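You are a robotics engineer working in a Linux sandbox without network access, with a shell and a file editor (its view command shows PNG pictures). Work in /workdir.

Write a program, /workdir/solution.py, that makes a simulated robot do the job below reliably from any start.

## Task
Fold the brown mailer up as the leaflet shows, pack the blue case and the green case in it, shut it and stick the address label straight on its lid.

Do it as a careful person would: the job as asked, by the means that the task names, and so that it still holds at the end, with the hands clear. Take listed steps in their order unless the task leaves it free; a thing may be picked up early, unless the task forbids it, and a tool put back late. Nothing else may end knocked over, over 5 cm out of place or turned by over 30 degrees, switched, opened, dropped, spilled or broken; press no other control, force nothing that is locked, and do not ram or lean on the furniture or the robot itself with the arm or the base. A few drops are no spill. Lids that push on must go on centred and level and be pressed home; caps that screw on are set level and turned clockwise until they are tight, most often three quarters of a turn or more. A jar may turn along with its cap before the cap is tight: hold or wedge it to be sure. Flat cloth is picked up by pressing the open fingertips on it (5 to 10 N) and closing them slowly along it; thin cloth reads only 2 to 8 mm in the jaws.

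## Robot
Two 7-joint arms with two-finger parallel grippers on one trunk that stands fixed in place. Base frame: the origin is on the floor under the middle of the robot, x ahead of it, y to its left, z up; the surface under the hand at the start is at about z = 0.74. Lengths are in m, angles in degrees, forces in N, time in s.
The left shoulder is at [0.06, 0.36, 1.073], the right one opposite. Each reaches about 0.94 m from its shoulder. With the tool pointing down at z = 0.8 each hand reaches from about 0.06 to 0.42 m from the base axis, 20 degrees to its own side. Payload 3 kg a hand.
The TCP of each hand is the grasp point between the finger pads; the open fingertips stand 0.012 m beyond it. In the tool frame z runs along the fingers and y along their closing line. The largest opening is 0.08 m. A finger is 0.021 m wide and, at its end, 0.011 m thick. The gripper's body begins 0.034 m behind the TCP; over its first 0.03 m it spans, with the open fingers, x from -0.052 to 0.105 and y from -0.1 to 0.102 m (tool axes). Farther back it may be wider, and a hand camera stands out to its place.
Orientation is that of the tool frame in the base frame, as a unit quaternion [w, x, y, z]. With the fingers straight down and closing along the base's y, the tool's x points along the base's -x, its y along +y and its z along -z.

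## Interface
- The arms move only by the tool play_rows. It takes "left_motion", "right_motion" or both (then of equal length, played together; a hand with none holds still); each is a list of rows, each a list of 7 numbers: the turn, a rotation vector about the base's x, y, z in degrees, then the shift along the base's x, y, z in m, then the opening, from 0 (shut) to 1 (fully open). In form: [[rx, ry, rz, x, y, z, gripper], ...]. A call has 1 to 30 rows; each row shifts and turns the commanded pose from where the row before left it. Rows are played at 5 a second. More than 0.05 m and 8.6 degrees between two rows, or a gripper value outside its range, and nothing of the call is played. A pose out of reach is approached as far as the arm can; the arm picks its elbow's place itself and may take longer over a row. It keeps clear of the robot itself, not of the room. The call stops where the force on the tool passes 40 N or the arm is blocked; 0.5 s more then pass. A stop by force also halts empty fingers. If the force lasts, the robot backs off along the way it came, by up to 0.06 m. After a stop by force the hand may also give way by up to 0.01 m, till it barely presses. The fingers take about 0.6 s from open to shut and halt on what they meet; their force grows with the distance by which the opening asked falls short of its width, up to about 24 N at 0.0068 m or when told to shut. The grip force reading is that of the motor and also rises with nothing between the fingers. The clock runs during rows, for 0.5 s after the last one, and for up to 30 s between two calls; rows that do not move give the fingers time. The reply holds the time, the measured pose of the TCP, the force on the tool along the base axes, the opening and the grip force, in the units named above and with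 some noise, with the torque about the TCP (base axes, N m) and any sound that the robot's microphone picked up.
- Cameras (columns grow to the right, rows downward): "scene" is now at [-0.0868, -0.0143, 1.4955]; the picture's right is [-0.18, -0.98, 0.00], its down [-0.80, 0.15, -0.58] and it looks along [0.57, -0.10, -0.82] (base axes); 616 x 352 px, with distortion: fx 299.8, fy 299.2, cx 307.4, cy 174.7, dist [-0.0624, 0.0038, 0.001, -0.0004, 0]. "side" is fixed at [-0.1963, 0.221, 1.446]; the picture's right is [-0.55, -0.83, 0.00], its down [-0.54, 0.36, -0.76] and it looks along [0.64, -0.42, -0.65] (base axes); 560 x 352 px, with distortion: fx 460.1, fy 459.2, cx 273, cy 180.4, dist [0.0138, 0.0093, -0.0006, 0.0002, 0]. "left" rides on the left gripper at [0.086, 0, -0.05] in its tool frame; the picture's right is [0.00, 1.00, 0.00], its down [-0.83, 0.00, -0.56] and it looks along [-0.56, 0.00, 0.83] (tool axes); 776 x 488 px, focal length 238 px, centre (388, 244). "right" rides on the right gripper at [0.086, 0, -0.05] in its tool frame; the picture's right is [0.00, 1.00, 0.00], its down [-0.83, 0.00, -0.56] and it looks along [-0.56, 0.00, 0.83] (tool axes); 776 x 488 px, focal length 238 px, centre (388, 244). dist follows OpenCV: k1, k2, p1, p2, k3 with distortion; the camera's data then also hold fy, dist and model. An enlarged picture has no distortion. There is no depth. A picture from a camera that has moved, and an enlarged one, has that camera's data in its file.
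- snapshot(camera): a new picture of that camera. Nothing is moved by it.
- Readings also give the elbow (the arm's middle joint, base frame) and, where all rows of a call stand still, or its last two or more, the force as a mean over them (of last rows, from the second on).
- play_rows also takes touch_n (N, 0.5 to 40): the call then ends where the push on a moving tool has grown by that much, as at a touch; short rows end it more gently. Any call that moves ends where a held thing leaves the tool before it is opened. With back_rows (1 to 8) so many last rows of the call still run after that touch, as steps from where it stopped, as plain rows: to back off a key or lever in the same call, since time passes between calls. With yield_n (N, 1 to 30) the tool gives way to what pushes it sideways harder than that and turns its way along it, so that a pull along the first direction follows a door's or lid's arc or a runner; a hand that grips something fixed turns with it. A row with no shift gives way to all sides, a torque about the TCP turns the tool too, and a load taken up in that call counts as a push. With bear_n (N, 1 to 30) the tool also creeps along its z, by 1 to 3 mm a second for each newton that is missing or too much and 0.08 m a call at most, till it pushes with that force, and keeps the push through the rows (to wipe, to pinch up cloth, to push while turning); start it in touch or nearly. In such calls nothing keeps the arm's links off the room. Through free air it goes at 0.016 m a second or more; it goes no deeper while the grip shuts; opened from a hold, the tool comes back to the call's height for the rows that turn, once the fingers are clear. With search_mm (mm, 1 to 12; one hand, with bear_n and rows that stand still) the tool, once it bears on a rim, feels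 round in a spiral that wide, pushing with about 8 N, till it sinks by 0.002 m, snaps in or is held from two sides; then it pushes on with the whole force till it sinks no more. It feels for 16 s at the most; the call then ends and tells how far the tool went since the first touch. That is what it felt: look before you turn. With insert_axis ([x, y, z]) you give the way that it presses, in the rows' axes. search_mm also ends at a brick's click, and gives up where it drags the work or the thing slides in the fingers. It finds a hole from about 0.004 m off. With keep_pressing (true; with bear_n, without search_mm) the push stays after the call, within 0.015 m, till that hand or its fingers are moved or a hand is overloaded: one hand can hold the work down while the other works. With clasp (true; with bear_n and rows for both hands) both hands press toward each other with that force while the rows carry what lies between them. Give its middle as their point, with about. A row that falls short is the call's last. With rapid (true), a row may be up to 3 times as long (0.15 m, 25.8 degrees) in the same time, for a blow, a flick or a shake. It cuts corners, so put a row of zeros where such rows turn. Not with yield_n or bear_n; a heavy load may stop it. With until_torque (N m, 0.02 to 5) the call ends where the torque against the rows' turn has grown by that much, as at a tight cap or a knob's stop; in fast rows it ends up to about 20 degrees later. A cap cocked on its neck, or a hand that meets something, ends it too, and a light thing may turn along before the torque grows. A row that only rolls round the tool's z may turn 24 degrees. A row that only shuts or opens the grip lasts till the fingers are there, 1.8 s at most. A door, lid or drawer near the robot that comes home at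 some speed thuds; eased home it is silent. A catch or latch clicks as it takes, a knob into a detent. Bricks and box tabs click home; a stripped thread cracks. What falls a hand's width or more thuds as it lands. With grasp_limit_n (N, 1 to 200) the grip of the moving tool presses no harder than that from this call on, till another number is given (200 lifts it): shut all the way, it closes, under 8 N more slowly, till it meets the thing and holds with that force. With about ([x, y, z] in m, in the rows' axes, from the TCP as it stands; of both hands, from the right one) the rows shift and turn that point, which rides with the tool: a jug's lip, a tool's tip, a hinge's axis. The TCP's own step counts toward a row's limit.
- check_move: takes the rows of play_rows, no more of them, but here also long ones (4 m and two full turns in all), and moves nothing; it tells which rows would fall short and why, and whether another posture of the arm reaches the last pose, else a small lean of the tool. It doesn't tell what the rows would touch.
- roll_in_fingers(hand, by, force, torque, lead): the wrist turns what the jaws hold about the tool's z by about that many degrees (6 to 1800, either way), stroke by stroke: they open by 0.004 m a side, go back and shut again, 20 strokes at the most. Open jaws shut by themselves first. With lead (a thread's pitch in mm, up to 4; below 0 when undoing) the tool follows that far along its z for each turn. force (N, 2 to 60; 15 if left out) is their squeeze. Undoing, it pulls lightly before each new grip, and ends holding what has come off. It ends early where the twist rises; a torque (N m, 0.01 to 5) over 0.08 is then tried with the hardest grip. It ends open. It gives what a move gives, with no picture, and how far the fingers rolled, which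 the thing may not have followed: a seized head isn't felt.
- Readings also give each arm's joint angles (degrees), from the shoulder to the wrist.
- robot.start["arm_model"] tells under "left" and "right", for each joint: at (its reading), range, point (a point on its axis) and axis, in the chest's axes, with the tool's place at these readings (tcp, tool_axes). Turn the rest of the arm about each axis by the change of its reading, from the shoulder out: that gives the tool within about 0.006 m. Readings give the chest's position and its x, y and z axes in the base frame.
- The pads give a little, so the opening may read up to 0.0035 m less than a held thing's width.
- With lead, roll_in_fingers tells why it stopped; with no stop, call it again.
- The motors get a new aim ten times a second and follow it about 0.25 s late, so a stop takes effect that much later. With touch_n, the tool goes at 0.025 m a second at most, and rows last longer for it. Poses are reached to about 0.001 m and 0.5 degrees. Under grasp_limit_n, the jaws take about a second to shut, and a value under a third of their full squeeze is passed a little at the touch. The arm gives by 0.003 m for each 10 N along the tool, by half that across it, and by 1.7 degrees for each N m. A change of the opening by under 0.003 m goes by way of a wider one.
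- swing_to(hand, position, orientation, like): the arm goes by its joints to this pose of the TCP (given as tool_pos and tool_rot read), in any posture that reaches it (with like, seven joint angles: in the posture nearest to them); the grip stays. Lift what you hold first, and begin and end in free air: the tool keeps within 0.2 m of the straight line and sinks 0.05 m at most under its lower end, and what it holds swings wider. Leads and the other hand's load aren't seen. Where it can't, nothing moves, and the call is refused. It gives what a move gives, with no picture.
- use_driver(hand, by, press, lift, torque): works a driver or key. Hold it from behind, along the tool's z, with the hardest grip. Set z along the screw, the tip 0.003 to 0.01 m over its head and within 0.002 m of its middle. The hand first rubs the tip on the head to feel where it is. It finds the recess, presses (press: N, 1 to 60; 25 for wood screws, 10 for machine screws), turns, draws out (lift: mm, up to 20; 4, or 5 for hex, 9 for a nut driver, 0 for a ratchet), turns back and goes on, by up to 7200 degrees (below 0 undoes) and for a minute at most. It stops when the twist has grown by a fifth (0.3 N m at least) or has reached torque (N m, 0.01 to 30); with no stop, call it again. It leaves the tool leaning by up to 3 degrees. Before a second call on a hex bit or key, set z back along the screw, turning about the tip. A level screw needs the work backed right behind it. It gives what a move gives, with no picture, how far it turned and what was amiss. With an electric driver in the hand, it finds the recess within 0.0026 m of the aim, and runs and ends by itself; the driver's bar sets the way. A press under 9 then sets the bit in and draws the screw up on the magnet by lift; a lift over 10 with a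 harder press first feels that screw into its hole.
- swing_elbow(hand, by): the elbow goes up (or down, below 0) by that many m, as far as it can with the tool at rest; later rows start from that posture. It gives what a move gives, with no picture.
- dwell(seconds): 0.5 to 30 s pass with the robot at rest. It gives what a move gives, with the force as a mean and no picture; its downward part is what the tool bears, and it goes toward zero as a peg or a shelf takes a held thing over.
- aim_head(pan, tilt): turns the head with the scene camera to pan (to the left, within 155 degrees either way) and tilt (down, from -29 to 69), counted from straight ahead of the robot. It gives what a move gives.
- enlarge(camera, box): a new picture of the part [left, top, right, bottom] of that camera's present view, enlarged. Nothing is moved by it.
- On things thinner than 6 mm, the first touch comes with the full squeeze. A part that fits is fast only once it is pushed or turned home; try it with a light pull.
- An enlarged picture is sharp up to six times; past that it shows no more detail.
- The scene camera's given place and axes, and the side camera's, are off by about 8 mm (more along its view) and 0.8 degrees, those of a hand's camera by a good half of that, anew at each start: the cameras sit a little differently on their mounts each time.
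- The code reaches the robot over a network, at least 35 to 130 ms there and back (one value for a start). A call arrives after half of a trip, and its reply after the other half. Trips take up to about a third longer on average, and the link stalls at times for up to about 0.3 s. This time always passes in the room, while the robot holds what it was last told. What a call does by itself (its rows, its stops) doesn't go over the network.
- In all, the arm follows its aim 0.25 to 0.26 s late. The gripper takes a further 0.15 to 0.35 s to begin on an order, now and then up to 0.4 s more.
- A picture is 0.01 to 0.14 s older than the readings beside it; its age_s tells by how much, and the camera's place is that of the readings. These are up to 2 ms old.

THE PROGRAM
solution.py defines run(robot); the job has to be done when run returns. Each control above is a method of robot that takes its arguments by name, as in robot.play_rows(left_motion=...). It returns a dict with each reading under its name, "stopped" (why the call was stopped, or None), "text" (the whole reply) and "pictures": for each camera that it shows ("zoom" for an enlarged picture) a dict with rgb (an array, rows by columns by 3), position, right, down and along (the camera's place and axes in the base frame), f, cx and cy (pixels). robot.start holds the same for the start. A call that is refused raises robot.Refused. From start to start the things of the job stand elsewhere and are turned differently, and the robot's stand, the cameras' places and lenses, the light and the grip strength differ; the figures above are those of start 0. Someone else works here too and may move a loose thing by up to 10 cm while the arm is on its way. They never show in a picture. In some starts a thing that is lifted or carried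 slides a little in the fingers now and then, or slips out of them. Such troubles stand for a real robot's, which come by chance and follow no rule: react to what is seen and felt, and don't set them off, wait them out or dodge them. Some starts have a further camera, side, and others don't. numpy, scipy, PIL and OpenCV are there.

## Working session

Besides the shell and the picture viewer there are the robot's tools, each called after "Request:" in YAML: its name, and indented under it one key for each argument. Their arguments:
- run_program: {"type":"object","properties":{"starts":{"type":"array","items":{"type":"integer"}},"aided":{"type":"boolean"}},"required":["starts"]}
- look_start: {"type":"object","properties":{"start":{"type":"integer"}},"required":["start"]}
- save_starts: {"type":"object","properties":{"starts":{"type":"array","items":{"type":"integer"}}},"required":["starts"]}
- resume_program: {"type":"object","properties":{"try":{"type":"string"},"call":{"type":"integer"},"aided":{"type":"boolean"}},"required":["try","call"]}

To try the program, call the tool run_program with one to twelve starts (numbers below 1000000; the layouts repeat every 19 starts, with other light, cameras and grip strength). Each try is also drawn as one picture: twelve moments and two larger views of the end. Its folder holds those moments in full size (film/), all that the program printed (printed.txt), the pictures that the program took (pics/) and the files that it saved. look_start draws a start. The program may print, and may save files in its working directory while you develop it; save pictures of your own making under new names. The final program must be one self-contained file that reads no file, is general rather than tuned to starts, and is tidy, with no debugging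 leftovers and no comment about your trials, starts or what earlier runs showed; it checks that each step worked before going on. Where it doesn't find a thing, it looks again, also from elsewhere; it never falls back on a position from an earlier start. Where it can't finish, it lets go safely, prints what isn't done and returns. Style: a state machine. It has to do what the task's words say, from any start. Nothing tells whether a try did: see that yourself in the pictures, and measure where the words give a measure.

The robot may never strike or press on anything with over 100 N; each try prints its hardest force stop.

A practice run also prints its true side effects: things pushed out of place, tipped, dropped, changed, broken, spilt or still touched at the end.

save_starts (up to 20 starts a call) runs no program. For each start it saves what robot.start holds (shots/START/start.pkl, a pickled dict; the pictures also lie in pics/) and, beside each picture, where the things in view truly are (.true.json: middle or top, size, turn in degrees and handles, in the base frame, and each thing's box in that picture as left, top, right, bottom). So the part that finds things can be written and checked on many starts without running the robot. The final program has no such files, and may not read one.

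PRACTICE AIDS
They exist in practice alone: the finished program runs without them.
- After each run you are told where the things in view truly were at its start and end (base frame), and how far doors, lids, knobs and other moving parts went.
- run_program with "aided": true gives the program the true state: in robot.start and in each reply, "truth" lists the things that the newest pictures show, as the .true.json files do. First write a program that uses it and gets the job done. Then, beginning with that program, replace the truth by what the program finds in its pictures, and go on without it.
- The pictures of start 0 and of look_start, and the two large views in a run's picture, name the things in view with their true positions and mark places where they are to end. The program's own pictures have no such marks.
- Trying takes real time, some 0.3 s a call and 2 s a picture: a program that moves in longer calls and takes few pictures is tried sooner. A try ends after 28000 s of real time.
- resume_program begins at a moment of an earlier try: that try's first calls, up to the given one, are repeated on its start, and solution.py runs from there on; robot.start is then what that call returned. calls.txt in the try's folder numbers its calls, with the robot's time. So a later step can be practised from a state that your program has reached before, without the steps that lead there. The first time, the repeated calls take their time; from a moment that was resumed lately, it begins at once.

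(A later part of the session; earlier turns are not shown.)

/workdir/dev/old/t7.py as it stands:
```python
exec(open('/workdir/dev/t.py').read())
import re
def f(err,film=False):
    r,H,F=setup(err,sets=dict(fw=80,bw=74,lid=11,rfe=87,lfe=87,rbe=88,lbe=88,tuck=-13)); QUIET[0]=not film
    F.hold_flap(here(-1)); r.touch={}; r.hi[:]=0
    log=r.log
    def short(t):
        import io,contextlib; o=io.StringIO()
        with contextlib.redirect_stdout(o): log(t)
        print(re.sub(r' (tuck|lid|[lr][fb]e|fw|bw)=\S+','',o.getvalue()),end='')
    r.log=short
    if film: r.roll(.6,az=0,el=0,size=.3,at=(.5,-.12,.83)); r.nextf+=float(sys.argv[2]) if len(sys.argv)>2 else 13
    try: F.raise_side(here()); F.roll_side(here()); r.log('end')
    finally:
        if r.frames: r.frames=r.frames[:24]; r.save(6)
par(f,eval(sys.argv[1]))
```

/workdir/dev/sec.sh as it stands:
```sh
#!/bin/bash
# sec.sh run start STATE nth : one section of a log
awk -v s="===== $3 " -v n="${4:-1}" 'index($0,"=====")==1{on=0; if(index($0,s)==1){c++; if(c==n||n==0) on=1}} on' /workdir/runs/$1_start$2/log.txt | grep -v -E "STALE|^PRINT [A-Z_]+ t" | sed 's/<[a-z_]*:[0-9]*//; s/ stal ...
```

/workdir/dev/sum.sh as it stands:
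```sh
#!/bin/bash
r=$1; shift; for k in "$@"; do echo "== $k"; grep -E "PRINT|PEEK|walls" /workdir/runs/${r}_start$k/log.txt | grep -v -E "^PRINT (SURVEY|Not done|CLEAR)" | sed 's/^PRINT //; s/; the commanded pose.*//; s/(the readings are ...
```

```bash
cd /workdir/dev; ./sum.sh 066 10; ./sec.sh 066 10 NUDGE 0 220; ./sec.sh 066 10 RIGHT_EARS 1 220; cat ed.py; cat t7.py; cat ../NOTES* 2>/dev/null | tail -30
```

```text
== 10
  ! the green case is not in sight
  ! the left  row 3 (left hand): the held thing left the tool
ARRANGE t168 #129 @480 -32 -90  
FRONT_FLAP t218 #169 @486 -33 -90 fw=38 
PLACE t218 #172 @486 -33 -90  
TUCK_FLAP t273 #214 @481 -32 -91 lid=4 tuck=35 
BACK_WALL t348 #265 @482 -32 -92 bw=86 tuck=40 lbe=-13 rbe=5 TRUE bw:123.2 rbe:-12.3
FRONT_WALL t414 #312 @485 36 -89 fw=82 bw=78 lfe=-14 rfe=-15 rbe=-8 
RIGHT_EARS t452 #340 @488 39 -89 bw=83 rfe=92 rbe=90 
RIGHT_FLAP t483 #362 @487 39 -89 rwt=15 riw=19 TRUE riw:2.9 rwt:28.7
NUDGE t498 #373 @483 37 -91 bw=87 tuck=44 TRUE tuck:0.8
RIGHT_WALL t538 #397 @484 37 -90 row=91 rwt=95 riw=85 TRUE rwt:87.9 riw:91.4
TRIM t538 #397 @484 37 -90  
LEFT_EARS t638 #474 @483 -37 -87 lfe=93 lbe=94 
LEFT_FLAP t670 #496 @485 -38 -89 fw=86 
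  ! the side flap did not stay up
LEFT_FLAP t701 #520 @485 -39 -89 lwt=14 liw=18 TRUE liw:3.5 lwt:29.4
LEFT_WALL t736 #544 @485 -39 -88 low=89 lwt=95 liw=85 
PACK t769 #578 @484 -39 -88 lid=-13 
  ! the green case is not in sight
PACK t825 #628 @482 -36 -87  
  ! the left  row 3 (left hand): the held thing left the tool
PACK t858 #663 @483 -35 -86 lid=-17 TRUE lwt:90.3
LEFT_WING t879 #678 @477 -33 -82 lid=-7 llw=95 TRUE lwt:89.6
RIGHT_WING t916 #709 @473 -37 -86 lid=0 tuck=40 rlw=95 TRUE lbe:89.3
SQUARE t916 #709 @473 -37 -86  
TUCK t954 #740 @497 -37 -83 bw=83 TRUE lbe:89.3
  PEEK #752 lid=60.3 tuck=128.0 llw=92.6 rlw=94.7 fw=84.9
  PEEK #754 lid=69.1 llw=92.6 tuck=101.3 rlw=94.7 fw=84.8
  PEEK #756 lid=81.3 llw=92.6 tuck=95.8 fw=84.8 rlw=94.7
  PEEK #759 lid=78.2 llw=92.5 tuck=97.7 fw=84.8 rlw=94.7
  PEEK #761 llw=92.5 lid=78.1 tuck=97.7 fw=84.8 rlw=94.7
SHUT t982 #764 @494 -37 -85 bw=91 lid=98 tuck=90 TRUE lbe:89.4 lid:78.1 tuck:97.7
HOME t999 #778 @494 -36 -85 lid=88 TRUE lbe:89.4
label on lid [18.2 -1.7] -0.0
LABEL t1070 #822 @497 -35 -85  
label on lid [18.1 -1.2] 0.4
PRESS t1124 #860 @497 -35 -85  
The mailer is folded, packed, shut and labelled.
===== NUDGE call 362
363 t486 rise:1008 R p[161   1 252] F[1 0 0] w9.4
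364 t492 swing:233 R p[ 33 112 252] F[-1  0  0] w9.4 q[   9   39   31   77   -6   86 -143]
365 t494 travel:1019 R p[ 32 113  56] F[0 1 0] w9.4
   look 51 #368 m0.93 cpu0.4 @487 39 -89.0 fw=83 bw=82 lid=4 tuck=44 lfe=-15 lbe=-12 rfe=92 rbe=89 rwt=15 riw=19 TRUE tuck:0.8
369 t497 nudge_back_wall:1196 R p[34 49 62] F[1 3 0] w9.4
370 t498 nudge_back_wall:1197 R p[ 34 110  56] F[0 0 0] w9.4
   look 52 #373 m0.88/0.89 cpu0.6 @483 37 -90.8 fw=83 bw=87 lid=6 tuck=44 lfe=-15 lbe=-12 rfe=92 rbe=89 rwt=15 riw=19 TRUE tuck:0.8
===== RIGHT_EARS call 312
313 t418 rise:1008 R p[  29 -122  248] F[0 0 1] w46.2
314 t421 swing:233 R p[165  -5 252] F[1 0 0] w46.2 q[  6  -1   4 144  82  66  41]
315 t423 travel:1019 R p[166  -6  60] F[ 0 -1  0] w46.2
316 t424 fold_ear:1221 R p[ 166 -111   58] F[-1  0  0] w46.2
   look 45 #319 m0.92 cpu0.3 @486 36 -89.3 fw=83 bw=79 lid=6 tuck=41 lfe=-14 lbe=-14 rfe=-15 rbe=-8
320 t426 fold_ear:1224 R p[ 123 -112   41] F[1 1 0] w46.2
321 t430 fold_ear:1225 R p[ 76 -64  41] F[1 1 0] w46.3
322 t433 fold_ear:1226 R p[ 76 -48  42] F[1 0 0] w7.9
323 t435 fold_ear:1227 R p[102 -39  41] F[0 0 0] w52.1
324 t436 fold_ear:1228 R p[158 -40  67] F[-1 -1  0] w52.1
   look 46 #327 m0.92 cpu0.3 @486 37 -89.4 fw=85 bw=76 lid=5 tuck=41 lfe=-14 lbe=-14 rfe=93 rbe=-10
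328 t438 approach:1024 R p[165   7  58] F[0 0 0] w46.3
329 t440 fold_ear:1221 R p[166 113  58] F[1 0 0] w46.3
   look 47 #332 m0.92 cpu0.4 @485 36 -89.4 fw=84 bw=76 lid=5 tuck=41 lfe=-15 lbe=-12 rfe=92 rbe=-11
333 t442 fold_ear:1224 R p[123 112  42] F[ 0  0 -1] w46.3
334 t446 fold_ear:1225 R p[76 67 41] F[ 1 -1  0] w46.3
335 t449 fold_ear:1226 R p[76 50 43] F[1 0 1] w9.0
336 t451 fold_ear:1227 R p[100  40  40] F[1 0 0] w51.2
337 t452 fold_ear:1228 R p[161  42  66] F[0 0 1] w51.2
   look 48 #340 m0.92/0.92 cpu0.8 @488 39 -88.7 fw=86 bw=83 lid=7 tuck=42 lfe=-16 lbe=-12 rfe=92 rbe=90
import re
def sub(f, old, new, n=1):
    s = open(f).read()
    assert s.count(old) >= 1, (f, old[:70])
    assert n == 0 or s.count(old) == n, (f, old[:70], s.count(old))
    open(f, 'w').write(s.replace(old, new))
def between(f, a, b, new):
    s = open(f).read(); i = s.index(a); j = s.index(b, i) if b else len(s)
    open(f, 'w').write(s[:i] + new + s[j:])
from t import *
import mock,t
PATHS={0:SWEEP,
1:((37,14),(37,6),(35,-2),(32,-9),(28,-15),(22,-21),(14,-25),(5,-25),(-5,-22),(-15,-17)),
2:((37,16),(37,8),(34,0),(30,-7),(25,-13),(19,-18),(12,-22),(4,-24),(-5,-23),(-15,-18)),
}
def go(path,err,mu,bw,ear,cc=.45,v=0,end=1):
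    mock.MU[0]=mu; t.SWEEP=PATHS[path]
    r,L,R=setup(err,sets=dict(fw=86,bw=bw+3,lid=4,rfe=92 if end>0 else -13,rbe=-13,lbe=-13,lfe=-13),dahl=0)
    for n in('rbe','rfe'): r.L[r.J.index(n)]*=ear
    r.m.geom_friction[[i for i in range(r.m.ngeom) if abs(r.m.geom_friction[i,0]-.45)<1e-6],0]=cc
    with contextlib.redirect_stdout(io.StringIO()): L.hold('flap'); r.log('held')
    VERB[0]=v
    R.fold_ear(end); r.step(1); r.log('end')
if __name__=='__main__': par(go,eval(sys.argv[1]))
run 048: drag+raise front/tuck+back+front+ears all first try, 0 stops (t=232). side flap buckled knee-up at 6N (P_cr~5.7) -> 4N. front ear jam = ear corner in slot (probably) -> shallower sweep
## context 9 (11:45)
run 049: right side LATCHED ("heard: click") at wt83/iw96 when squeezed with wt previously bent to 90. bend splits randomly between wt/iw creases; pinching fingers cannot push inner wall down -> palm press on wall top (TCP z~27) with loose jaws, then squeeze, then palm again
run 050: palm press then squeeze WITHOUT palm load: 0/6 latches (wt stays 69-71 = tab on base). -> squeeze WHILE palm presses
run 051: BOTH SIDES LATCH: shut, loosen 14, palm 10N, close to 10 (tab drops in slot), loosen 14, palm 14-17N -> click. end: fw 80, bw 72, lid 5. hold_wall slipped off at x=78 -> x=70. closing needs no holder once lid leans forward. plan: wings (sweep+squeeze), pack, tuck pinch pre-crease, roof straddle
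## context 10 (12:30)
mock: closing = holder at corner, front finger tips lid + bends tuck, roof squeeze (ROOF 126), release holder, arc, press. works iff back wall is retained upright by ears; fails if bw free (goes back to 54)
run 052: wings ok (172->102), case drop ok. hold_wall bore on one finger (sign slip) -> box yaws 20deg. holder pressing flattens wall tops (wt 90-94) -> fw cams to 84, but bw=73 stays OUTSIDE (ear corner beyond wall top; needs bw>77 at roll) and packing bends it to 56. right holder cramped if box yaw -114 at x=.43 (forearm hit something). replay 408s = 5min. check_move ignores other arm
run 053: side lift 0/3 = inner finger on flap hump + pad not at edge yet -> w74, repeat feel. square_wall shut finger: camera stick on wing -> open gripper, front finger. fw 79->84 by light push
run 054: low travel knocked wing/lid back -> cruise 240 once lid stands. side lift: gripper BODY rests on upright front ear at y=-20 -> lift at y=0 (tab). fw pushed to 90 STAYS at 88-90
run 055: square_wall front ok (90 stays), back does NOT move (75). side raise slips 2/3 between 16 and 86. left wing failed. packing ok (blocked at TCP z53). crease_tuck + roof + tuck_in ok in real but lid sprang back to 61 (left wing outside)
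## context 11 (13:05)
run 056: label pick ok (pitch 50, 12mm bite, peel up); label does not stick by touch, stays glued to lower finger -> two-hand placement. starts in one call run in parallel
## context 12 (13:30)
run 057: label = 3 rows x 22mm (2+ across). pick by edge arc (e32.py) + rotate to pitch 110, open 22, bear 8N -> STICKS, finger bond weak, ends (0,-1) yaw -1. wall hits when posture chosen for hover pose not final pose. hand cams are off by up to 10mm (pads visible -> calibrate)
order now: pack -> left wing -> right wing (narrow hold) -> close. old code saved in dev/old/
## context 13 (14:00)
ear/roll hand hits feeder or pins at any single y -> 3 stations (Bench in job.py): walls (x=edge+.08, front wall overhangs), right end (y up to matright+.555), left end (+.47); shift by left hand on left flap. RIGHT side (ears, roll) first, then left. p/k3.py IK scan, p/f3.py clearance scan
## context 14 (14:45)
run 059 (8,0,16,6): ok to FRONT_WALL; tuck raise 3/4; right ears fail 1st try (box pushed 30mm); roll 1/3 first try; left side raise 0/8
RESUME DIVERGES for long replays and runs sequentially -> use fresh parallel starts. full run ~25min
ear jam = soft wall yields to 101 so finger passes too near hinge -> wider path. edge slips = pad overlaps card edge only 1.2mm -> finger SIDE face (3mm). back wall sags to 70 by jolts; ears must be captured at FIRST roll (wall>=80) -> other hand pinches back wall upright, front wall nudged. latch: light squeeze (grasp_limit) + palm
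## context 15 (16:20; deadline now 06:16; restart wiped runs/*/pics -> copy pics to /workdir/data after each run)
run 063: front pad only works when overhanging (landing z 12-13); on table pad fails at 7N (overlap 1.3mm), ok at 4N (side 6/6 w60). side face 7N ok on tuck 2/2, fails on side flap 4N 0/3. new latch (limit 3 + palm 10) 2/2. hold_back_wall ok (88->84) but tilted body hit parked case. front wall ended 72 -> lid can't shut. one-hand shut drag rotates box -13deg
run 064: start 13 WHOLE JOB ok (fw83 holds lid, no click at shut). hold_back_wall wrist leans on pins + wall at 88 jams inner wall on lid wing -> removed. tuck side face 50%. front wall on table fails at 7N (pad+side). someone moved a case between last look and grasp. pics saved in data/. dev/sec.sh run start STATE nth

## Perception (dev/sight.py, dev/eyes.py) written Dec 21 18:30
card = mat+0.50 in log(R/B), beige +0.14, leaflet drawings +0.25..0.35. offline: rp.py (replay; `all dirs` + rs.py), v4.py (survey), v5.py (cases/label)
run 066+: real Eyes wired in; mk.sh (debug) / mk.sh final. dbg logs estimate vs truth (aided). hold "wall's edge" stays during SHUT; reopen_lid, press_lid (HOME). ed.py = sub/between edit helpers. stub.py takes 50 s per layout!
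## context 17 (20:00) run 066: 1/12 done; 10 failures = nudge descended on lid's top edge (away=52). back-ear fold at bw 77 shoves box 16mm & drops bw to 70
```

```bash
cd /workdir/dev; cat mock.py; cat t.py; cat stub.py
```

```text
"""Offline mock: blank with plastic creases + two floating compliant hands, robot-like API."""
import numpy as np, mujoco, cv2, ast
from scipy.spatial.transform import Rotation as Rot
A=np.array
def arc(cx,cy,r,a0,a1,n=4): return [(cx+r*np.cos(a),cy+r*np.sin(a)) for a in np.radians(np.linspace(a0,a1,n))]
def rect(x0,x1,y0,y1): return [(x0,y0),(x1,y0),(x1,y1),(x0,y1)]
MU=[.85]
P={}  # name: parent, pivot, axis, polys, crease length
P['base']=(None,None,None,[rect(-74.5,74.5,-45.6,45.6)]+[[(s*x,y) for x,y in q] for s in(1,-1) for q in(rect(74.5,83.2,11,45.6),rect(74.5,83.2,-45.6,-11),rect(79.5,83.2,-11,11))],0)
P['fw']=('base',(0,-45.6),(-1,0),[rect(-80,-11,-103.5,-45.6),rect(11,80,-103.5,-45.6),rect(-11,11,-93,-45.6)],160)
P['bw']=('base',(0,45.6),(1,0),[rect(-80,80,45.6,103.6)],160)
P['lid']=('bw',(0,103.6),(1,0),[rect(-72,72,103.6,191.2)],144)
P['tuck']=('lid',(0,191.2),(1,0),[[(-67.5,191.2),(67.5,191.2)]+arc(47.5,222,20,0,90)+arc(-47.5,222,20,90,180)],135)
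for s,n in((1,'r'),(-1,'l')):
    m=lambda q:[(s*x,y) for x,y in q]
    ear=[(80,49),(121,49),(121,86),(97,101.5),(80,101.5)]
    P[n+'fe']=('fw',(s*80,-75),(0,-s),[m([(x,-y) for x,y in ear])],52)
    P[n+'be']=('bw',(s*80,75),(0,-s),[m(ear)],52)
    P[n+'ow']=('base',(s*83.2,0),(0,-s),[m(rect(83.2,141.3,-46.5,46.5))],91)
    P[n+'wt']=(n+'ow',(s*141.3,0),(0,-s),[m(rect(141.3,148,-42.5,42.5))],85)
    P[n+'iw']=(n+'wt',(s*148,0),(0,-s),[m([(148,-42.3),(204.5,-39.5),(204.5,39.5),(148,42.3)]),m(rect(204.5,207.5,-9,9))],85)
    P[n+'w']=('lid',(s*72,145),(0,-s),[m([(72,106),(88,111),(103,121),(114,132),(121,143),(121,167),(72,184)])],78)
FULL={'fw':'front wall','bw':'back wall','lid':'lid','tuck':'tuck flap'}
for n,w in(('r','right'),('l','left')): FULL.update({n+'fe':w+' front ear',n+'be':w+' back ear',n+'ow':w+' outer wall',n+'wt':w+' wall top',n+'iw':w+' inner wall',n+'w':w+' lid wing'})
SETX=[0,14,21,31,40,58,88,113,132,141,147,180,400]; SETY=[0,0,4,10,15.5,27,44.5,59,72,78,83,104,320]
MX=[0,6,12,21,40,88,147,400]; MY=[0,.042,.065,.095,.135,.185,.23,.26]
def vs(v): return ' '.join('%.6f'%x for x in np.ravel(v))
def build(c,yaw,edge,cases):
    meshes=[]
    def mesh(v): meshes.append('<mesh name="m%d" vertex="%s"/>'%(len(meshes),vs(A(v)/1000))); return 'm%d'%(len(meshes)-1)
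    def panel(n):
        par,piv,ax,polys,L=P[n]
        s='<body name="%s" %s>'%(n,'pos="%f %f 0.7415" euler="0 0 %f"'%(c[0],c[1],yaw) if par is None else '')
        s+='<joint type="free" damping="0.00002"/>' if par is None else '<joint name="%s" pos="%s" axis="%s" armature="0.00001" damping="%f" range="-170 178"/>'%(n,vs(A([*piv,0])/1000),vs([*ax,0]),L*1e-5)
        for i,q in enumerate(polys): s+='<geom name="%s.%d" type="mesh" mesh="%s" density="150" friction="0.45" rgba=".8 .6 .38 1"/>'%(n,i,mesh([(x,y,z) for x,y in q for z in(-1.5,1.5)]))
        if n=='base': s+='<site name="rslot" pos=".0765 0 0" size=".001"/><site name="lslot" pos="-.0765 0 0" size=".001"/>'
        if n[1:]=='iw': s+='<site name="%s" pos="%f 0 0" size=".001"/>'%(n,.206 if n[0]=='r' else -.206)
        return s+''.join(panel(k) for k in P if P[k][0]==n)+'</body>'
    def hand(h,y):
        g=lambda n,v,col,mu=MU[0]:'<body gravcomp="1"><geom name="%s.%s" type="mesh" mesh="%s" mass=".001" priority="1" friction="%f .004" condim="4" rgba="%s 1" contype="%d" conaffinity="%d"/></body>'%(h,n,mesh(v),mu,col,2 if h=='left' else 4,5 if h=='left' else 3)
        box=lambda x,y,z:[(a,b,c_) for a in x for b in y for c_ in z]
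        s='<body name="%s" pos="0.45 %f 1.02" quat="0 0 1 0" gravcomp="1"><joint type="free"/><inertial pos="0 0 0" mass="3" diaginertia=".03 .03 .03"/>'%(h,y)
        s+=g('body',[(a*t,b*w,z) for t,w,z in((14,98,-34),(20,102,-40),(23,102,-60),(27,100,-85),(27,80,-110)) for a in(1,-1) for b in(1,-1)],'.9 .9 .9',.6)
        s+=g('block',box((-52,-20),(-13,13),(-46,-83)),'.6 .6 .9',.6)
        Rc=Rot.from_euler('y',-34,degrees=True).as_matrix()
        s+=g('cam',A(box((-12.5,12.5),(-12.5,12.5),(-12.5,12.5)))@Rc.T+[95,0,-67],'.9 .3 .3',.6)
        s+=g('stick',[(x,b,z+d) for x,z in((30,-97),(85,-72)) for b in(-6,6) for d in(-5,5)],'.5 .3 .3',.6)
        s+=g('link7',[(x,y_,z) for x,y_ in arc(0,0,45,0,330,12) for z in(-110,-260)],'.8 .8 .8',.6)
        for k in(1,-1):
            s+='<body name="%s%d" gravcomp="1"><joint name="%s%d" type="slide" axis="0 %d 0" range="0 .04" damping="60" armature=".5"/><inertial pos="0 0 0" mass=".05" diaginertia="1e-5 1e-5 1e-5"/>'%(h,k,h,k,k)
            s+=g('fin%d'%k,[(a*t,k*y_,z) for t,ys,z in((8.75,(1.2,11),12),(10.5,(1.5,25),-23),(10.5,(1.5,26),-36)) for a in(1,-1) for y_ in ys],'.35 .35 .35')
            s+=g('pad%d'%k,box((-8.5,8.5),(0,8*k),(-6,11.2)),'.15 .15 .15')+'</body>'
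        return s+'</body>'
    body=panel('base')+hand('left',.25)+hand('right',-.3)
    for i,(x,y,z,a) in enumerate(cases): body+='<body name="case%d" pos="%f %f %f" euler="0 0 %f"><freejoint/><geom name="case%d." type="box" size=".049 .026 .008" mass=".05" friction=".45" rgba="%s 1"/></body>'%(i,x,y,z,a,i,('.2 .3 .9','.2 .8 .4')[i])
    ex=''.join('<exclude body1="%s1" body2="%s-1"/>'%(h,h) for h in('left','right'))+'<exclude body1="row" body2="riw"/><exclude body1="low" body2="liw"/>'*0
    eq=''.join('<joint joint1="%s1" joint2="%s-1" solref=".004 1" solimp=".999 .9999 .001"/>'%(h,h) for h in('left','right'))
    eq+=''.join('<connect site1="%siw" site2="%sslot" active="false" solref=".01 1"/>'%(n,n) for n in 'rl')
    return mujoco.MjModel.from_xml_string('''<mujoco><option timestep="0.002" integrator="implicitfast" cone="elliptic" impratio="100"/>
<default><geom solref=".005 1" solimp=".98 .995 .001"/></default><asset>%s</asset><worldbody>
<geom name="table." type="box" size=".4 .9 .02" pos="%f 0 .72" priority="1" friction=".3" rgba=".55 .62 .66 1"/>%s</worldbody><contact>%s</contact><equality>%s</equality></mujoco>'''%(''.join(meshes),edge+.4,body,ex,eq))
class Mock:
    class Refused(Exception): pass
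    def __init__(s,c=(.5,0),yaw=-90,edge=.35,cases=(),law='plateau',seed=0,sets=None,gain=1,dahl=1.,now=None):
        s.m=m=build(c,yaw,edge,cases); s.d=d=mujoco.MjData(m); s.rng=np.random.default_rng(seed); s.law=law; s.nc=len(cases)
        s.J=[n for n in P if n!='base']; s.jid=A([m.joint(n).id for n in s.J]); s.qa=m.jnt_qposadr[s.jid]; s.L=A([P[n][4] for n in s.J])/160*gain
        s.peak=np.zeros(len(s.J))+14.; s.rest=np.zeros(len(s.J)); s.latch={'r':False,'l':False}
        for n,v in (sets or {}).items():
            i=s.J.index(n); s.rest[i]=v; s.peak[i]=max(14,np.interp(abs(v),SETY[1:],SETX[1:])); d.qpos[s.qa[i]]=np.radians(v)
        for n,v in (now or {}).items(): d.qpos[s.qa[s.J.index(n)]]=np.radians(v)
        s.dahl=np.sign(s.rest)*dahl; s.th=np.degrees(d.qpos[s.qa])
        s.H={}
        for h in('left','right'):
            b=m.body(h); da=m.jnt_dofadr[b.jntadr[0]]; m.dof_damping[da:da+3]=170; m.dof_damping[da+3:da+6]=2
            f=[m.joint(h+k).id for k in('1','-1')]; d.qpos[m.jnt_qposadr[f]]=.04
            s.H[h]=dict(b=b.id,da=da,qa=m.jnt_qposadr[b.jntadr[0]],fq=m.jnt_qposadr[f],fd=m.jnt_dofadr[f],g=1.,lim=24.,keep=False,F=np.zeros(3),T=np.zeros(3),gf=0,off=np.zeros(3))
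        for h,H in s.H.items(): H['p'],H['R']=s.pose(h); H['ap'],H['aR']=s.pose(h)
        s.frames=[]; s.film=0; s.touch={}; s.sounds=[]; s.hi=np.zeros(len(s.J)); s.view=dict(); s.maxF=0
        s.step(.3); s.start=s.reply(None); s.start['arm_model']=ast.literal_eval(open('/workdir/runs/002_start4/printed.txt').read().split('\n')[1]); s.start['pictures']={}
    def pose(s,h): b=s.H[h]['b']; return s.d.xpos[b].copy(),s.d.xmat[b].reshape(3,3).copy()
    def creases(s):
        th=np.degrees(s.d.qpos[s.qa]); s.hi=np.maximum(s.hi,th)
        s.peak=np.maximum(s.peak,abs(th)); e=s.peak-np.interp(s.peak,SETX,SETY)
        s.rest=np.clip(s.rest,th-e,th+e)
        band=.5+.1*abs(s.rest); s.dahl=np.clip(s.dahl-(th-s.th)/2.5,-1,1); s.th=th
        k=np.interp(s.peak,MX,MY)/(e+2*band)
        s.m.jnt_stiffness[s.jid]=k*s.L*57.3; s.m.qpos_spring[s.qa]=np.radians(s.rest+band*(s.dahl-np.sign(s.rest)))
        for i,n in enumerate('rl'):
            if not s.latch[n] and th[s.J.index(n+'iw')]>50 and np.linalg.norm(s.d.site_xpos[s.m.site(n+'iw').id]-s.d.site_xpos[s.m.site(n+'slot').id])<.003: s.latch[n]=True; s.sounds.append('a click'); s.d.eq_active[2+i]=1
    def step(s,T,fn=None):
        m,d=s.m,s.d; n=max(1,int(round(T/.008))); e=np.zeros(3); q=np.zeros(4); q2=np.zeros(4)
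        for i in range(n):
            if fn: fn((i+1)/n)
            for h,H in s.H.items():
                p,R=s.pose(h); H['ap']+=(H['p']-H['ap'])*.06; mujoco.mju_mat2Quat(q,(H['R']@H['aR'].T).ravel()); mujoco.mju_quat2Vel(e,q,1)
                mujoco.mju_axisAngle2Quat(q2,e/(np.linalg.norm(e)+1e-12),np.linalg.norm(e)*.06); M=np.zeros(9); mujoco.mju_quat2Mat(M,q2); H['aR']=M.reshape(3,3)@H['aR']
                mujoco.mju_mat2Quat(q,(H['aR']@R.T).ravel()); mujoco.mju_quat2Vel(e,q,1)
                F=2600*(H['ap']+H['off']-p); Tq=34*e; d.xfrc_applied[H['b']]=[*F,*Tq]; v=d.qvel[H['da']:H['da']+6]
                H['F']=H['F']*.8+.2*(170*v[:3]-F); H['T']=H['T']*.8+.2*(2*R@v[3:]-Tq)
                w=d.qpos[H['fq']].sum(); H['gf']=np.clip((H['g']*.08-w)*3500,-H['lim'],24); d.qfrc_applied[H['fd']]=H['gf']; m.dof_damping[H['fd']]=300
            s.creases()
            mujoco.mj_step(m,d,4)
            if i%5==0:
                f=np.zeros(6)
                for j in range(d.ncon):
                    a,b=sorted([m.geom(int(g)).name for g in d.contact[j].geom],key=lambda x:not x.startswith(('left','right')))
                    if a.startswith(('left','right')):
                        mujoco.mj_contactForce(m,d,j,f); k=a[0].upper()+a.split('.')[1][:3]+'-'+(b if b.startswith(('left','right')) else b.split('.')[0]); s.touch[k]=max(s.touch.get(k,0),f[0])
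            if s.film and d.time>=s.nextf: s.nextf+=s.film; s.shot()
    def ang(s): return dict(zip(s.J,np.degrees(s.d.qpos[s.qa])))
    def truth(s):
        b=s.m.body('base').id; R=s.d.xmat[b].reshape(3,3)
        T=[dict(name='brown mailer',centre=s.d.xpos[b].tolist(),yaw=np.degrees(np.arctan2(R[1,0],R[0,0])),tilt=np.degrees(np.arccos(min(1,R[2,2]))),exact=True)]
        for i in range(s.nc):
            b=s.m.body('case%d'%i).id; R=s.d.xmat[b].reshape(3,3); T.append(dict(name='case',centre=s.d.xpos[b].tolist(),yaw=np.degrees(np.arctan2(R[1,0],R[0,0]))))
        return T+[dict(name='brown mailer '+FULL[n],now=a) for n,a in s.ang().items()]
    def reply(s,stopped):
        r=dict(clock=round(s.d.time,1),stopped=stopped,text='\n'.join('sound: '+x for x in s.sounds),truth=s.truth(),pictures={}); s.sounds=[]
        r['chest position']=[0,0,1.0723]; r['chest axes']=np.eye(3).tolist()
        for h,H in s.H.items():
            p,R=s.pose(h); q=Rot.from_matrix(R).as_quat()
            r.update({h+'_tool_pos':p-H['off'],h+'_tool_rot':[q[3],*q[:3]],h+'_force':H['F'].copy(),h+'_ft_torque':H['T'].copy(),h+'_gripper_width':s.d.qpos[H['fq']].sum(),h+'_gripper_force':abs(H['gf']),h+'_joint angles':H.get('q',[-30,0,0,120,0,50,0])})
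        return r
    def reset(s,h): H=s.H[h]; H['p'],H['R']=s.pose(h); H['p']=H['p']-H['off']; H['keep']=False
    def play_rows(s,left_motion=None,right_motion=None,touch_n=None,bear_n=None,keep_pressing=False,grasp_limit_n=None,rapid=False,insert_axis=None):
        rows={h:A(v,float) for h,v in(('left',left_motion),('right',right_motion)) if v is not None}; N=len(next(iter(rows.values()))); assert N<=30; stop=None
        for h,v in rows.items():
            assert (np.linalg.norm(v[:,:3],axis=1)<=8.6).all() and (np.linalg.norm(v[:,3:6],axis=1)<=.05).all() and (v[:,6]>=0).all() and (v[:,6]<=1).all()
            if s.H[h]['keep']: s.reset(h)
            if grasp_limit_n: s.H[h]['lim']=min(24,grasp_limit_n)
        F0={h:s.H[h]['F'].copy() for h in rows}
        for i in range(N):
            T=max(.2,max(np.linalg.norm(v[i,3:6]) for v in rows.values())/.025) if touch_n else .2
            for h,v in rows.items():
                if not v[i,:6].any() and abs(v[i,6]-s.H[h]['g'])>.04: T=max(T,.9)
            n=int(round(T/.04))
            for k in range(n):
                for h,v in rows.items():
                    H=s.H[h]; H['p']=H['p']+v[i,3:6]/n; H['R']=Rot.from_rotvec(v[i,:3]/n,degrees=True).as_matrix()@H['R']; H['g']=v[i,6]
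                    if bear_n: z=H['R'][:,2] if insert_axis is None else A(insert_axis); H['p']=H['p']+z*(.016 if -H['F']@z<.4 and not v[i,:6].any() else np.clip((bear_n+H['F']@z)*.001,-.02,.02))*.04
                    if touch_n and np.linalg.norm(H['F']-F0[h])>touch_n: stop='touch'
                for H in s.H.values():
                    s.maxF=max(s.maxF,np.linalg.norm(H['F']))
                    if np.linalg.norm(H['F'])>40: stop='force'
                if stop: break
                s.step(.04)
            if stop: break
        if stop:
            for h in s.H:
                if stop=='force' or not s.H[h]['keep']: s.reset(h)
        s.step(.5); r=s.reply(stop)
        if bear_n:
            for h in rows:
                if keep_pressing: s.H[h]['keep']=True
        return r
    def dwell(s,seconds): s.step(seconds); return s.reply(None)
    def swing_to(s,hand,position,orientation,like=None):
        H=s.H[hand]; H['q']=like; s.d.qpos[H['qa']:H['qa']+7]=[*position,*orientation]; mujoco.mj_forward(s.m,s.d); H['p'],H['R']=s.pose(hand); H['ap'],H['aR']=s.pose(hand); H['keep']=False; s.step(.1); return s.reply(None)
    def snapshot(s,camera): return dict(truth=s.truth(),pictures={},text='',stopped=None)
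    enlarge=lambda s,camera,box:s.snapshot(camera)
    def log(s,t=''):
        a=s.ang(); T=s.truth()[0]
        print('%-10s t=%.0f'%(t,s.d.time),' '.join('%s=%.0f%s'%(n,a[n],'(%.0f)'%h if h>a[n]+6 else '') for n,h in zip(s.J,s.hi) if abs(a[n])>1.5 or h>8),'| at %.1f %.1f z%.1f yaw%.1f tilt%.0f'%(*(A(T['centre'])*1000-[500,0,741.5]),T['yaw']+90,T['tilt']),'latch' *sum(s.latch.values()),'|',' '.join('%s:%.0f'%kv for kv in s.touch.items() if kv[1]>.15))
        s.touch={}; s.hi=np.degrees(s.d.qpos[s.qa])
    def roll(s,dt,**view): s.film=dt; s.nextf=s.d.time; s.view=view
    def shot(s,**kw):
        v=dict(az=-25,el=25,at=(.52,0,.81),size=.42,W=300,Hh=230); v.update(s.view); v.update(kw); W,Hh=v['W'],v['Hh']
        az,el=np.radians([v['az'],v['el']]); f=A([np.cos(el)*np.cos(az),-np.cos(el)*np.sin(az),-np.sin(el)]); r=np.cross(f,[0,0,1]); r/=np.linalg.norm(r); dn=np.cross(f,r); D=1.5
        u,w=np.meshgrid((np.arange(W)-W/2)/W*v['size']/D,(np.arange(Hh)-Hh/2)/W*v['size']/D); V=(f+u[...,None]*r+w[...,None]*dn).reshape(-1,3); V/=np.linalg.norm(V,axis=1)[:,None]
        g=np.zeros(len(V),np.int32); dist=np.zeros(len(V)); nr=np.zeros(len(V)*3)
        mujoco.mj_multiRay(s.m,s.d,A(v['at'])-D*f,V.ravel(),None,1,-1,g,dist,nr,len(V),5)
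        sh=.45+.55*abs(nr.reshape(-1,3)@A([-.5,.3,.81])); im=(s.m.geom_rgba[g,2::-1]*sh[:,None]*255*(g>=0)[:,None]).reshape(Hh,W,3); bid=s.m.geom_bodyid[g].reshape(Hh,W)
        im[1:][bid[1:]!=bid[:-1]]*=.4; im[:,1:][bid[:,1:]!=bid[:,:-1]]*=.4; im=im.astype('u1').copy(); cv2.putText(im,'%.1f'%s.d.time,(2,12),0,.45,(0,255,255),1); s.frames.append(im)
    def save(s,cols=5,path='/tmp/m.png'):
        F=s.frames+[s.frames[0]*0]*(-len(s.frames)%cols); cv2.imwrite(path,np.vstack([np.hstack(F[i:i+cols]) for i in range(0,len(F),cols)]))
if __name__=='__main__':
    import time
    t=time.time(); r=Mock(sets=dict(fw=80,bw=80,rfe=90,rbe=90,riw=20)); r.step(1); print(time.time()-t); r.log(); t=time.time(); r.shot(size=.8); r.shot(az=60); print(time.time()-t); r.save(2)
"""harness: exec library + mock"""
import sys,io,contextlib,re; sys.path.insert(0,'/workdir/dev')
from mock import Mock,FULL
for f in('core.py','kin.py','shape.py','fold.py'): exec(compile(open('/workdir/dev/'+f).read(),f,'exec'))
np.set_printoptions(precision=1,suppress=True,linewidth=200)
class MockEyes:
    def __init__(s,r,err): s.r=r; s.err=err; s.check_mailer()
    def check_mailer(s):
        t=s.r.truth()[0]; S=Site(vec(*t['centre'][:2],.74),t['yaw']); s.site=Site(S.point((*s.err[:2],0)),S.yaw+s.err[2]); s.angles={FULL[k]:v for k,v in s.r.ang().items()}
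    def foresee(s,*g): pass
    def foresee_move(s,*a): pass
    def label_place(s): return Site(s.site.point((19,0,0)),s.site.yaw)
    def slopes(s): return s.angles['back wall'],s.angles['back wall']+s.angles['lid']
    def case(s,i): t=s.r.truth()[1+i]; return Site(vec(*t['centre'][:2],.74),t['yaw'])
def simple_swing(self,hand,pose,*later): self.swing_to(hand,pose,np.zeros(7))
Hands.swing=simple_swing; REC=[]
_play=Hands.play; VERB=[0]
def play(self,paths,*a,**k):
    f=sys._getframe(1)
    while f.f_code.co_name in('move','move_both','bear','play','carry'): f=f.f_back
    for h,p in paths.items(): REC.extend((h,f.f_code.co_name,x,None) for x in p)
    out=_play(self,paths,*a,**k)
    if VERB[0] and f.f_code.co_name not in('travel','fly_over','hold','land','let_go'): self.robot.log('%s:%d w%.1f'%(f.f_code.co_name[:9],f.f_lineno,self.width(next(iter(paths)))))
    return out
Hands.play=play
def setup(err=(0,0,0),**kw):
    r=Mock(c=(.5,0),yaw=-90,edge=.2,**kw); H=Hands(r); E=MockEyes(r,err); G.r=r; G.E=E; return r,Worker(H,E,'left'),Worker(H,E,'right')
class G: pass
def par(f,jobs):
    import multiprocessing as mp
    global _w
    def _w(j):
        o=io.StringIO()
        with contextlib.redirect_stdout(o):
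            try: f(*j)
            except Trouble as e: print('TROUBLE',e); G.r.log('x')
        return '%s\n%s'%(j,o.getvalue())
    with mp.Pool(2) as p:
        for s in p.imap(_w,jobs): print(s,end='',flush=True)
def boxed(err=(0,0,0),packed=False,cases=(),now={},**sets):
    S=dict(fw=76,bw=76,lid=12,tuck=-8,rfe=88,lfe=88,rbe=88,lbe=88,row=47,low=47,rwt=47,lwt=47,riw=58,liw=58); S.update(sets)
    r,L,R=setup(err,sets=S,now={**dict(fw=89,bw=89,row=89.5,low=89.5,rwt=90,lwt=90,riw=90.5,liw=90.5),**now},cases=[(.504,0,.7512,-90),(.504,0,.7674,-90)] if packed else cases)
    log=r.log
    def short(t):
        o=io.StringIO()
        with contextlib.redirect_stdout(o): log(t)
        print(re.sub(r' ([lr]([fb]e|ow|wt|iw))=\S+|latch','',o.getvalue()),end='')
    r.log=short; return r,L,R
"""kinematic dry run of the whole job: python stub.py layouts"""
import pickle,sys,io,contextlib,multiprocessing as mp,traceback
from lay import things
for f in('core.py','kin.py','shape.py','fold.py','job.py','consts.py'): exec(compile(open('/workdir/dev/'+f).read(),f,'exec'))
def caller():
    fr=sys._getframe(2); out=[]
    while fr: out.append(fr.f_code.co_name); fr=fr.f_back
    return out
class R:
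    class Refused(Exception): pass
    def __init__(s,k):
        s.start=st=dict(pickle.load(open(f'/workdir/shots/{k}/start.pkl','rb'))); st['arm_model']=MODEL; s.s=dict(st,text='',stopped=None); s.A={h:Arm(h,MODEL[h],st) for h in HANDS}; s.notes={}; s.t=0
        s.q={h:np.radians(st[h+'_joint angles']) for h in HANDS}; s.P={h:s.A[h].chain(s.q[h])[0] for h in HANDS}; s.w={h:.08 for h in HANDS}; s.wall=LAYOUTS[k][1]-.015; s.A['right'].wall=s.wall; s.out()
    def out(s):
        for h in HANDS:
            q=Rotation.from_matrix(s.P[h].R).as_quat(); s.s.update({h+'_tool_pos':s.P[h].p,h+'_tool_rot':[q[3],*q[:3]],h+'_gripper_width':s.w[h],h+'_joint angles':np.degrees(s.q[h]),h+'_force':[0,0,24*(getattr(s,'keep',0)==h)]})
        return dict(s.s)
    def note(s,what,v,h):
        c=caller(); n=[x for x in c if x in vars(Worker) and x not in('move','bear','land','carry','travel','approach','fly_over') or x=='drag']; k=(G.state[:8],h[0],n[0] if n else '',what)
        if V and k not in s.notes and what!='q4':
            fr=sys._getframe(1); ls=[]
            while fr: ls+=['%s:%d'%(fr.f_code.co_name,fr.f_lineno)]*(fr.f_code.co_filename=='fold.py' and fr.f_code.co_name!='move'); fr=fr.f_back
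            G.v.append('     ! %s %s %s q%s p%s'%(k,round(v),ls[:3],np.degrees(s.q[h]).round().astype(int),(s.P[h].p*1000).round().astype(int)))
        s.notes[k]=min(s.notes.get(k,999),v)
    def check(s,h):
        o=HANDS[h=='left']; g=s.A[h].gap(s.q[h],s.A[o],s.q[o]); w=s.A[h].wall_gap(s.q[h]); q4=np.degrees(s.q[h][3])
        if g<12: s.note('gap',g,h)
        if w<3: s.note('wall',w,h)
        if q4>166: s.note('q4',-q4,h)
    def play_rows(s,**k):
        c=caller(); s.s['text']='click' if 'latch_side' in c else ''
        for h in HANDS:
            rows=k.get(h+'_motion',[]); assert len(rows)<=30
            if rows: s.t+=(.2*len(rows)+.6)/(1+('left_motion' in k and 'right_motion' in k))
            if rows and getattr(s,'keep',0)==h: s.keep=0
            if rows and k.get('keep_pressing'): s.keep=h
            for r in rows:
                assert np.linalg.norm(r[:3])<=8.6 and np.linalg.norm(r[3:6])<=0.05 and 0<=r[6]<=1,r
                s.P[h]=Pose(s.P[h].p+r[3:6],Rotation.from_rotvec(r[:3],degrees=True).as_matrix()@s.P[h].R,0); s.w[h]=max(r[6]*.08,.051 if {'take_case','carry'}&set(c) else .002)
                q=s.A[h].follow(s.q[h],[s.P[h]])
                if q is None: s.note('REACH',0,h)
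                else: s.q[h]=q[-1]
                s.check(h)
        return s.out()
    def swing_to(s,hand,position,orientation,like):
        s.t+=3; a=s.q[hand]
        if G.state.startswith(V): G.v.append('   %s %s swing %s'%(G.state,hand,np.degrees(np.radians(like)).round().astype(int)))
        for q in np.linspace(a,np.radians(like),10): s.q[hand]=q; s.check(hand)
        if abs(a-s.q[hand])[:6].max()>np.radians(130): s.note('bigswing',-np.degrees(abs(a-s.q[hand]).max()),hand)
        s.P[hand]=Pose(vec(*position),Rotation.from_quat([*orientation[1:],orientation[0]]).as_matrix(),0); return s.out()
class G: state=''
V=tuple(sys.argv[2].split(',')) if len(sys.argv)>2 else ()
class Eyes:
    def __init__(s,r,h):
        T=things(G.k); g=lambda n:[Site(vec(*t['c'][:2],TABLE),t['yaw']) for t in T if t['name']==n]
        s.site=g('brown mailer')[0]; s.cases=dict(zip(CASES,g('case'))); s.label=g('address label')[0]; G.E=s; s.n=0; s.mat=vec(*LAYOUTS[G.k][:2])*1000
        s.angles={p:0. for p in ['front wall','back wall','lid','tuck flap']+[h+' '+p for h in HANDS for p in('front ear','back ear','outer wall','wall top','inner wall','lid wing')]}
    def check_mailer(s): s.n+=1
    def foresee(s,g,m=()): s.angles.update(g)
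    def foresee_move(s,about,shift,by):
        o=about+shift*.93+turn(UP,by*.93)@(s.site.origin-about); s.site=Site(vec(*o[:2],TABLE),s.site.yaw+by*.93)
    def settle(s): pass
    def slopes(s): return s.angles['back wall'],s.angles['back wall']+s.angles['lid']
    def survey(s): pass
    def find_case(s,c): G.c=c; return s.cases[c]
    def share_in_box(s,c): return 1
    def find_label(s): return s.label
    def find_stuck_label(s): return Site(s.site.point((19,0,0)),s.site.yaw)
    label_place=find_stuck_label
_draw=Worker.draw
def draw(s,goal): _draw(s,goal); G.E.site=Site(goal.origin+vec(*DXY,0),goal.yaw+DYAW)
Worker.draw=draw
import os; DYAW=float(os.environ.get('DYAW',0)); DXY=eval(os.environ.get('DXY','0,0'))
_park=Worker.park_case
def park(s,place,o): _park(s,place,o); G.E.cases[G.c]=place
Worker.park_case=park
_sw=Hands.swing
def sw(s,hand,*path):
    try: return _sw(s,hand,*path)
    except Trouble:
        a=s.arms[hand]; o=HANDS[hand=='left']; P=a.postures(list(path)); G.v.append('   NOWAY %s %s now %s'%(hand,[p.p.round(3) for p in path],np.degrees(s.joints(hand)).round())+''.join('\n      %.1f %s gap %.0f wall %.0f'%(c,np.degrees(q).round(),a.gap(q,s.arms[o],s.joints(o)),a.wall_gap(q)) for c,q in P[:3])); raise KeyboardInterrupt
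Hands.swing=sw
def one(k):
    G.k=k; G.v=[]; r=R(k); o=io.StringIO()
    with contextlib.redirect_stdout(o):
        try:
            job=Job(r)
            def told(st,f):
                def g(): G.state=st.name; return f()
                return g
            job.steps={k:told(k,f) for k,f in job.steps.items()}; job.run()
        except KeyboardInterrupt: print('NOWAY',G.state,G.v[-1])
        except Exception: traceback.print_exc(file=o)
    if V: return '\n'.join([str(k)]+G.v)
    return '%d t%.0f looks %d %s  %s'%(k,r.t,G.E.n,o.getvalue().strip()[:600].replace('The mailer is folded, packed, shut and labelled.','ok'),'; '.join('%s %.0f'%(' '.join(a),abs(v) if a[3] in('q4','bigswing') else v) for a,v in r.notes.items()))
with mp.Pool(2) as p:
    for s in p.imap(one,eval(sys.argv[1])): print(s,flush=True)
```

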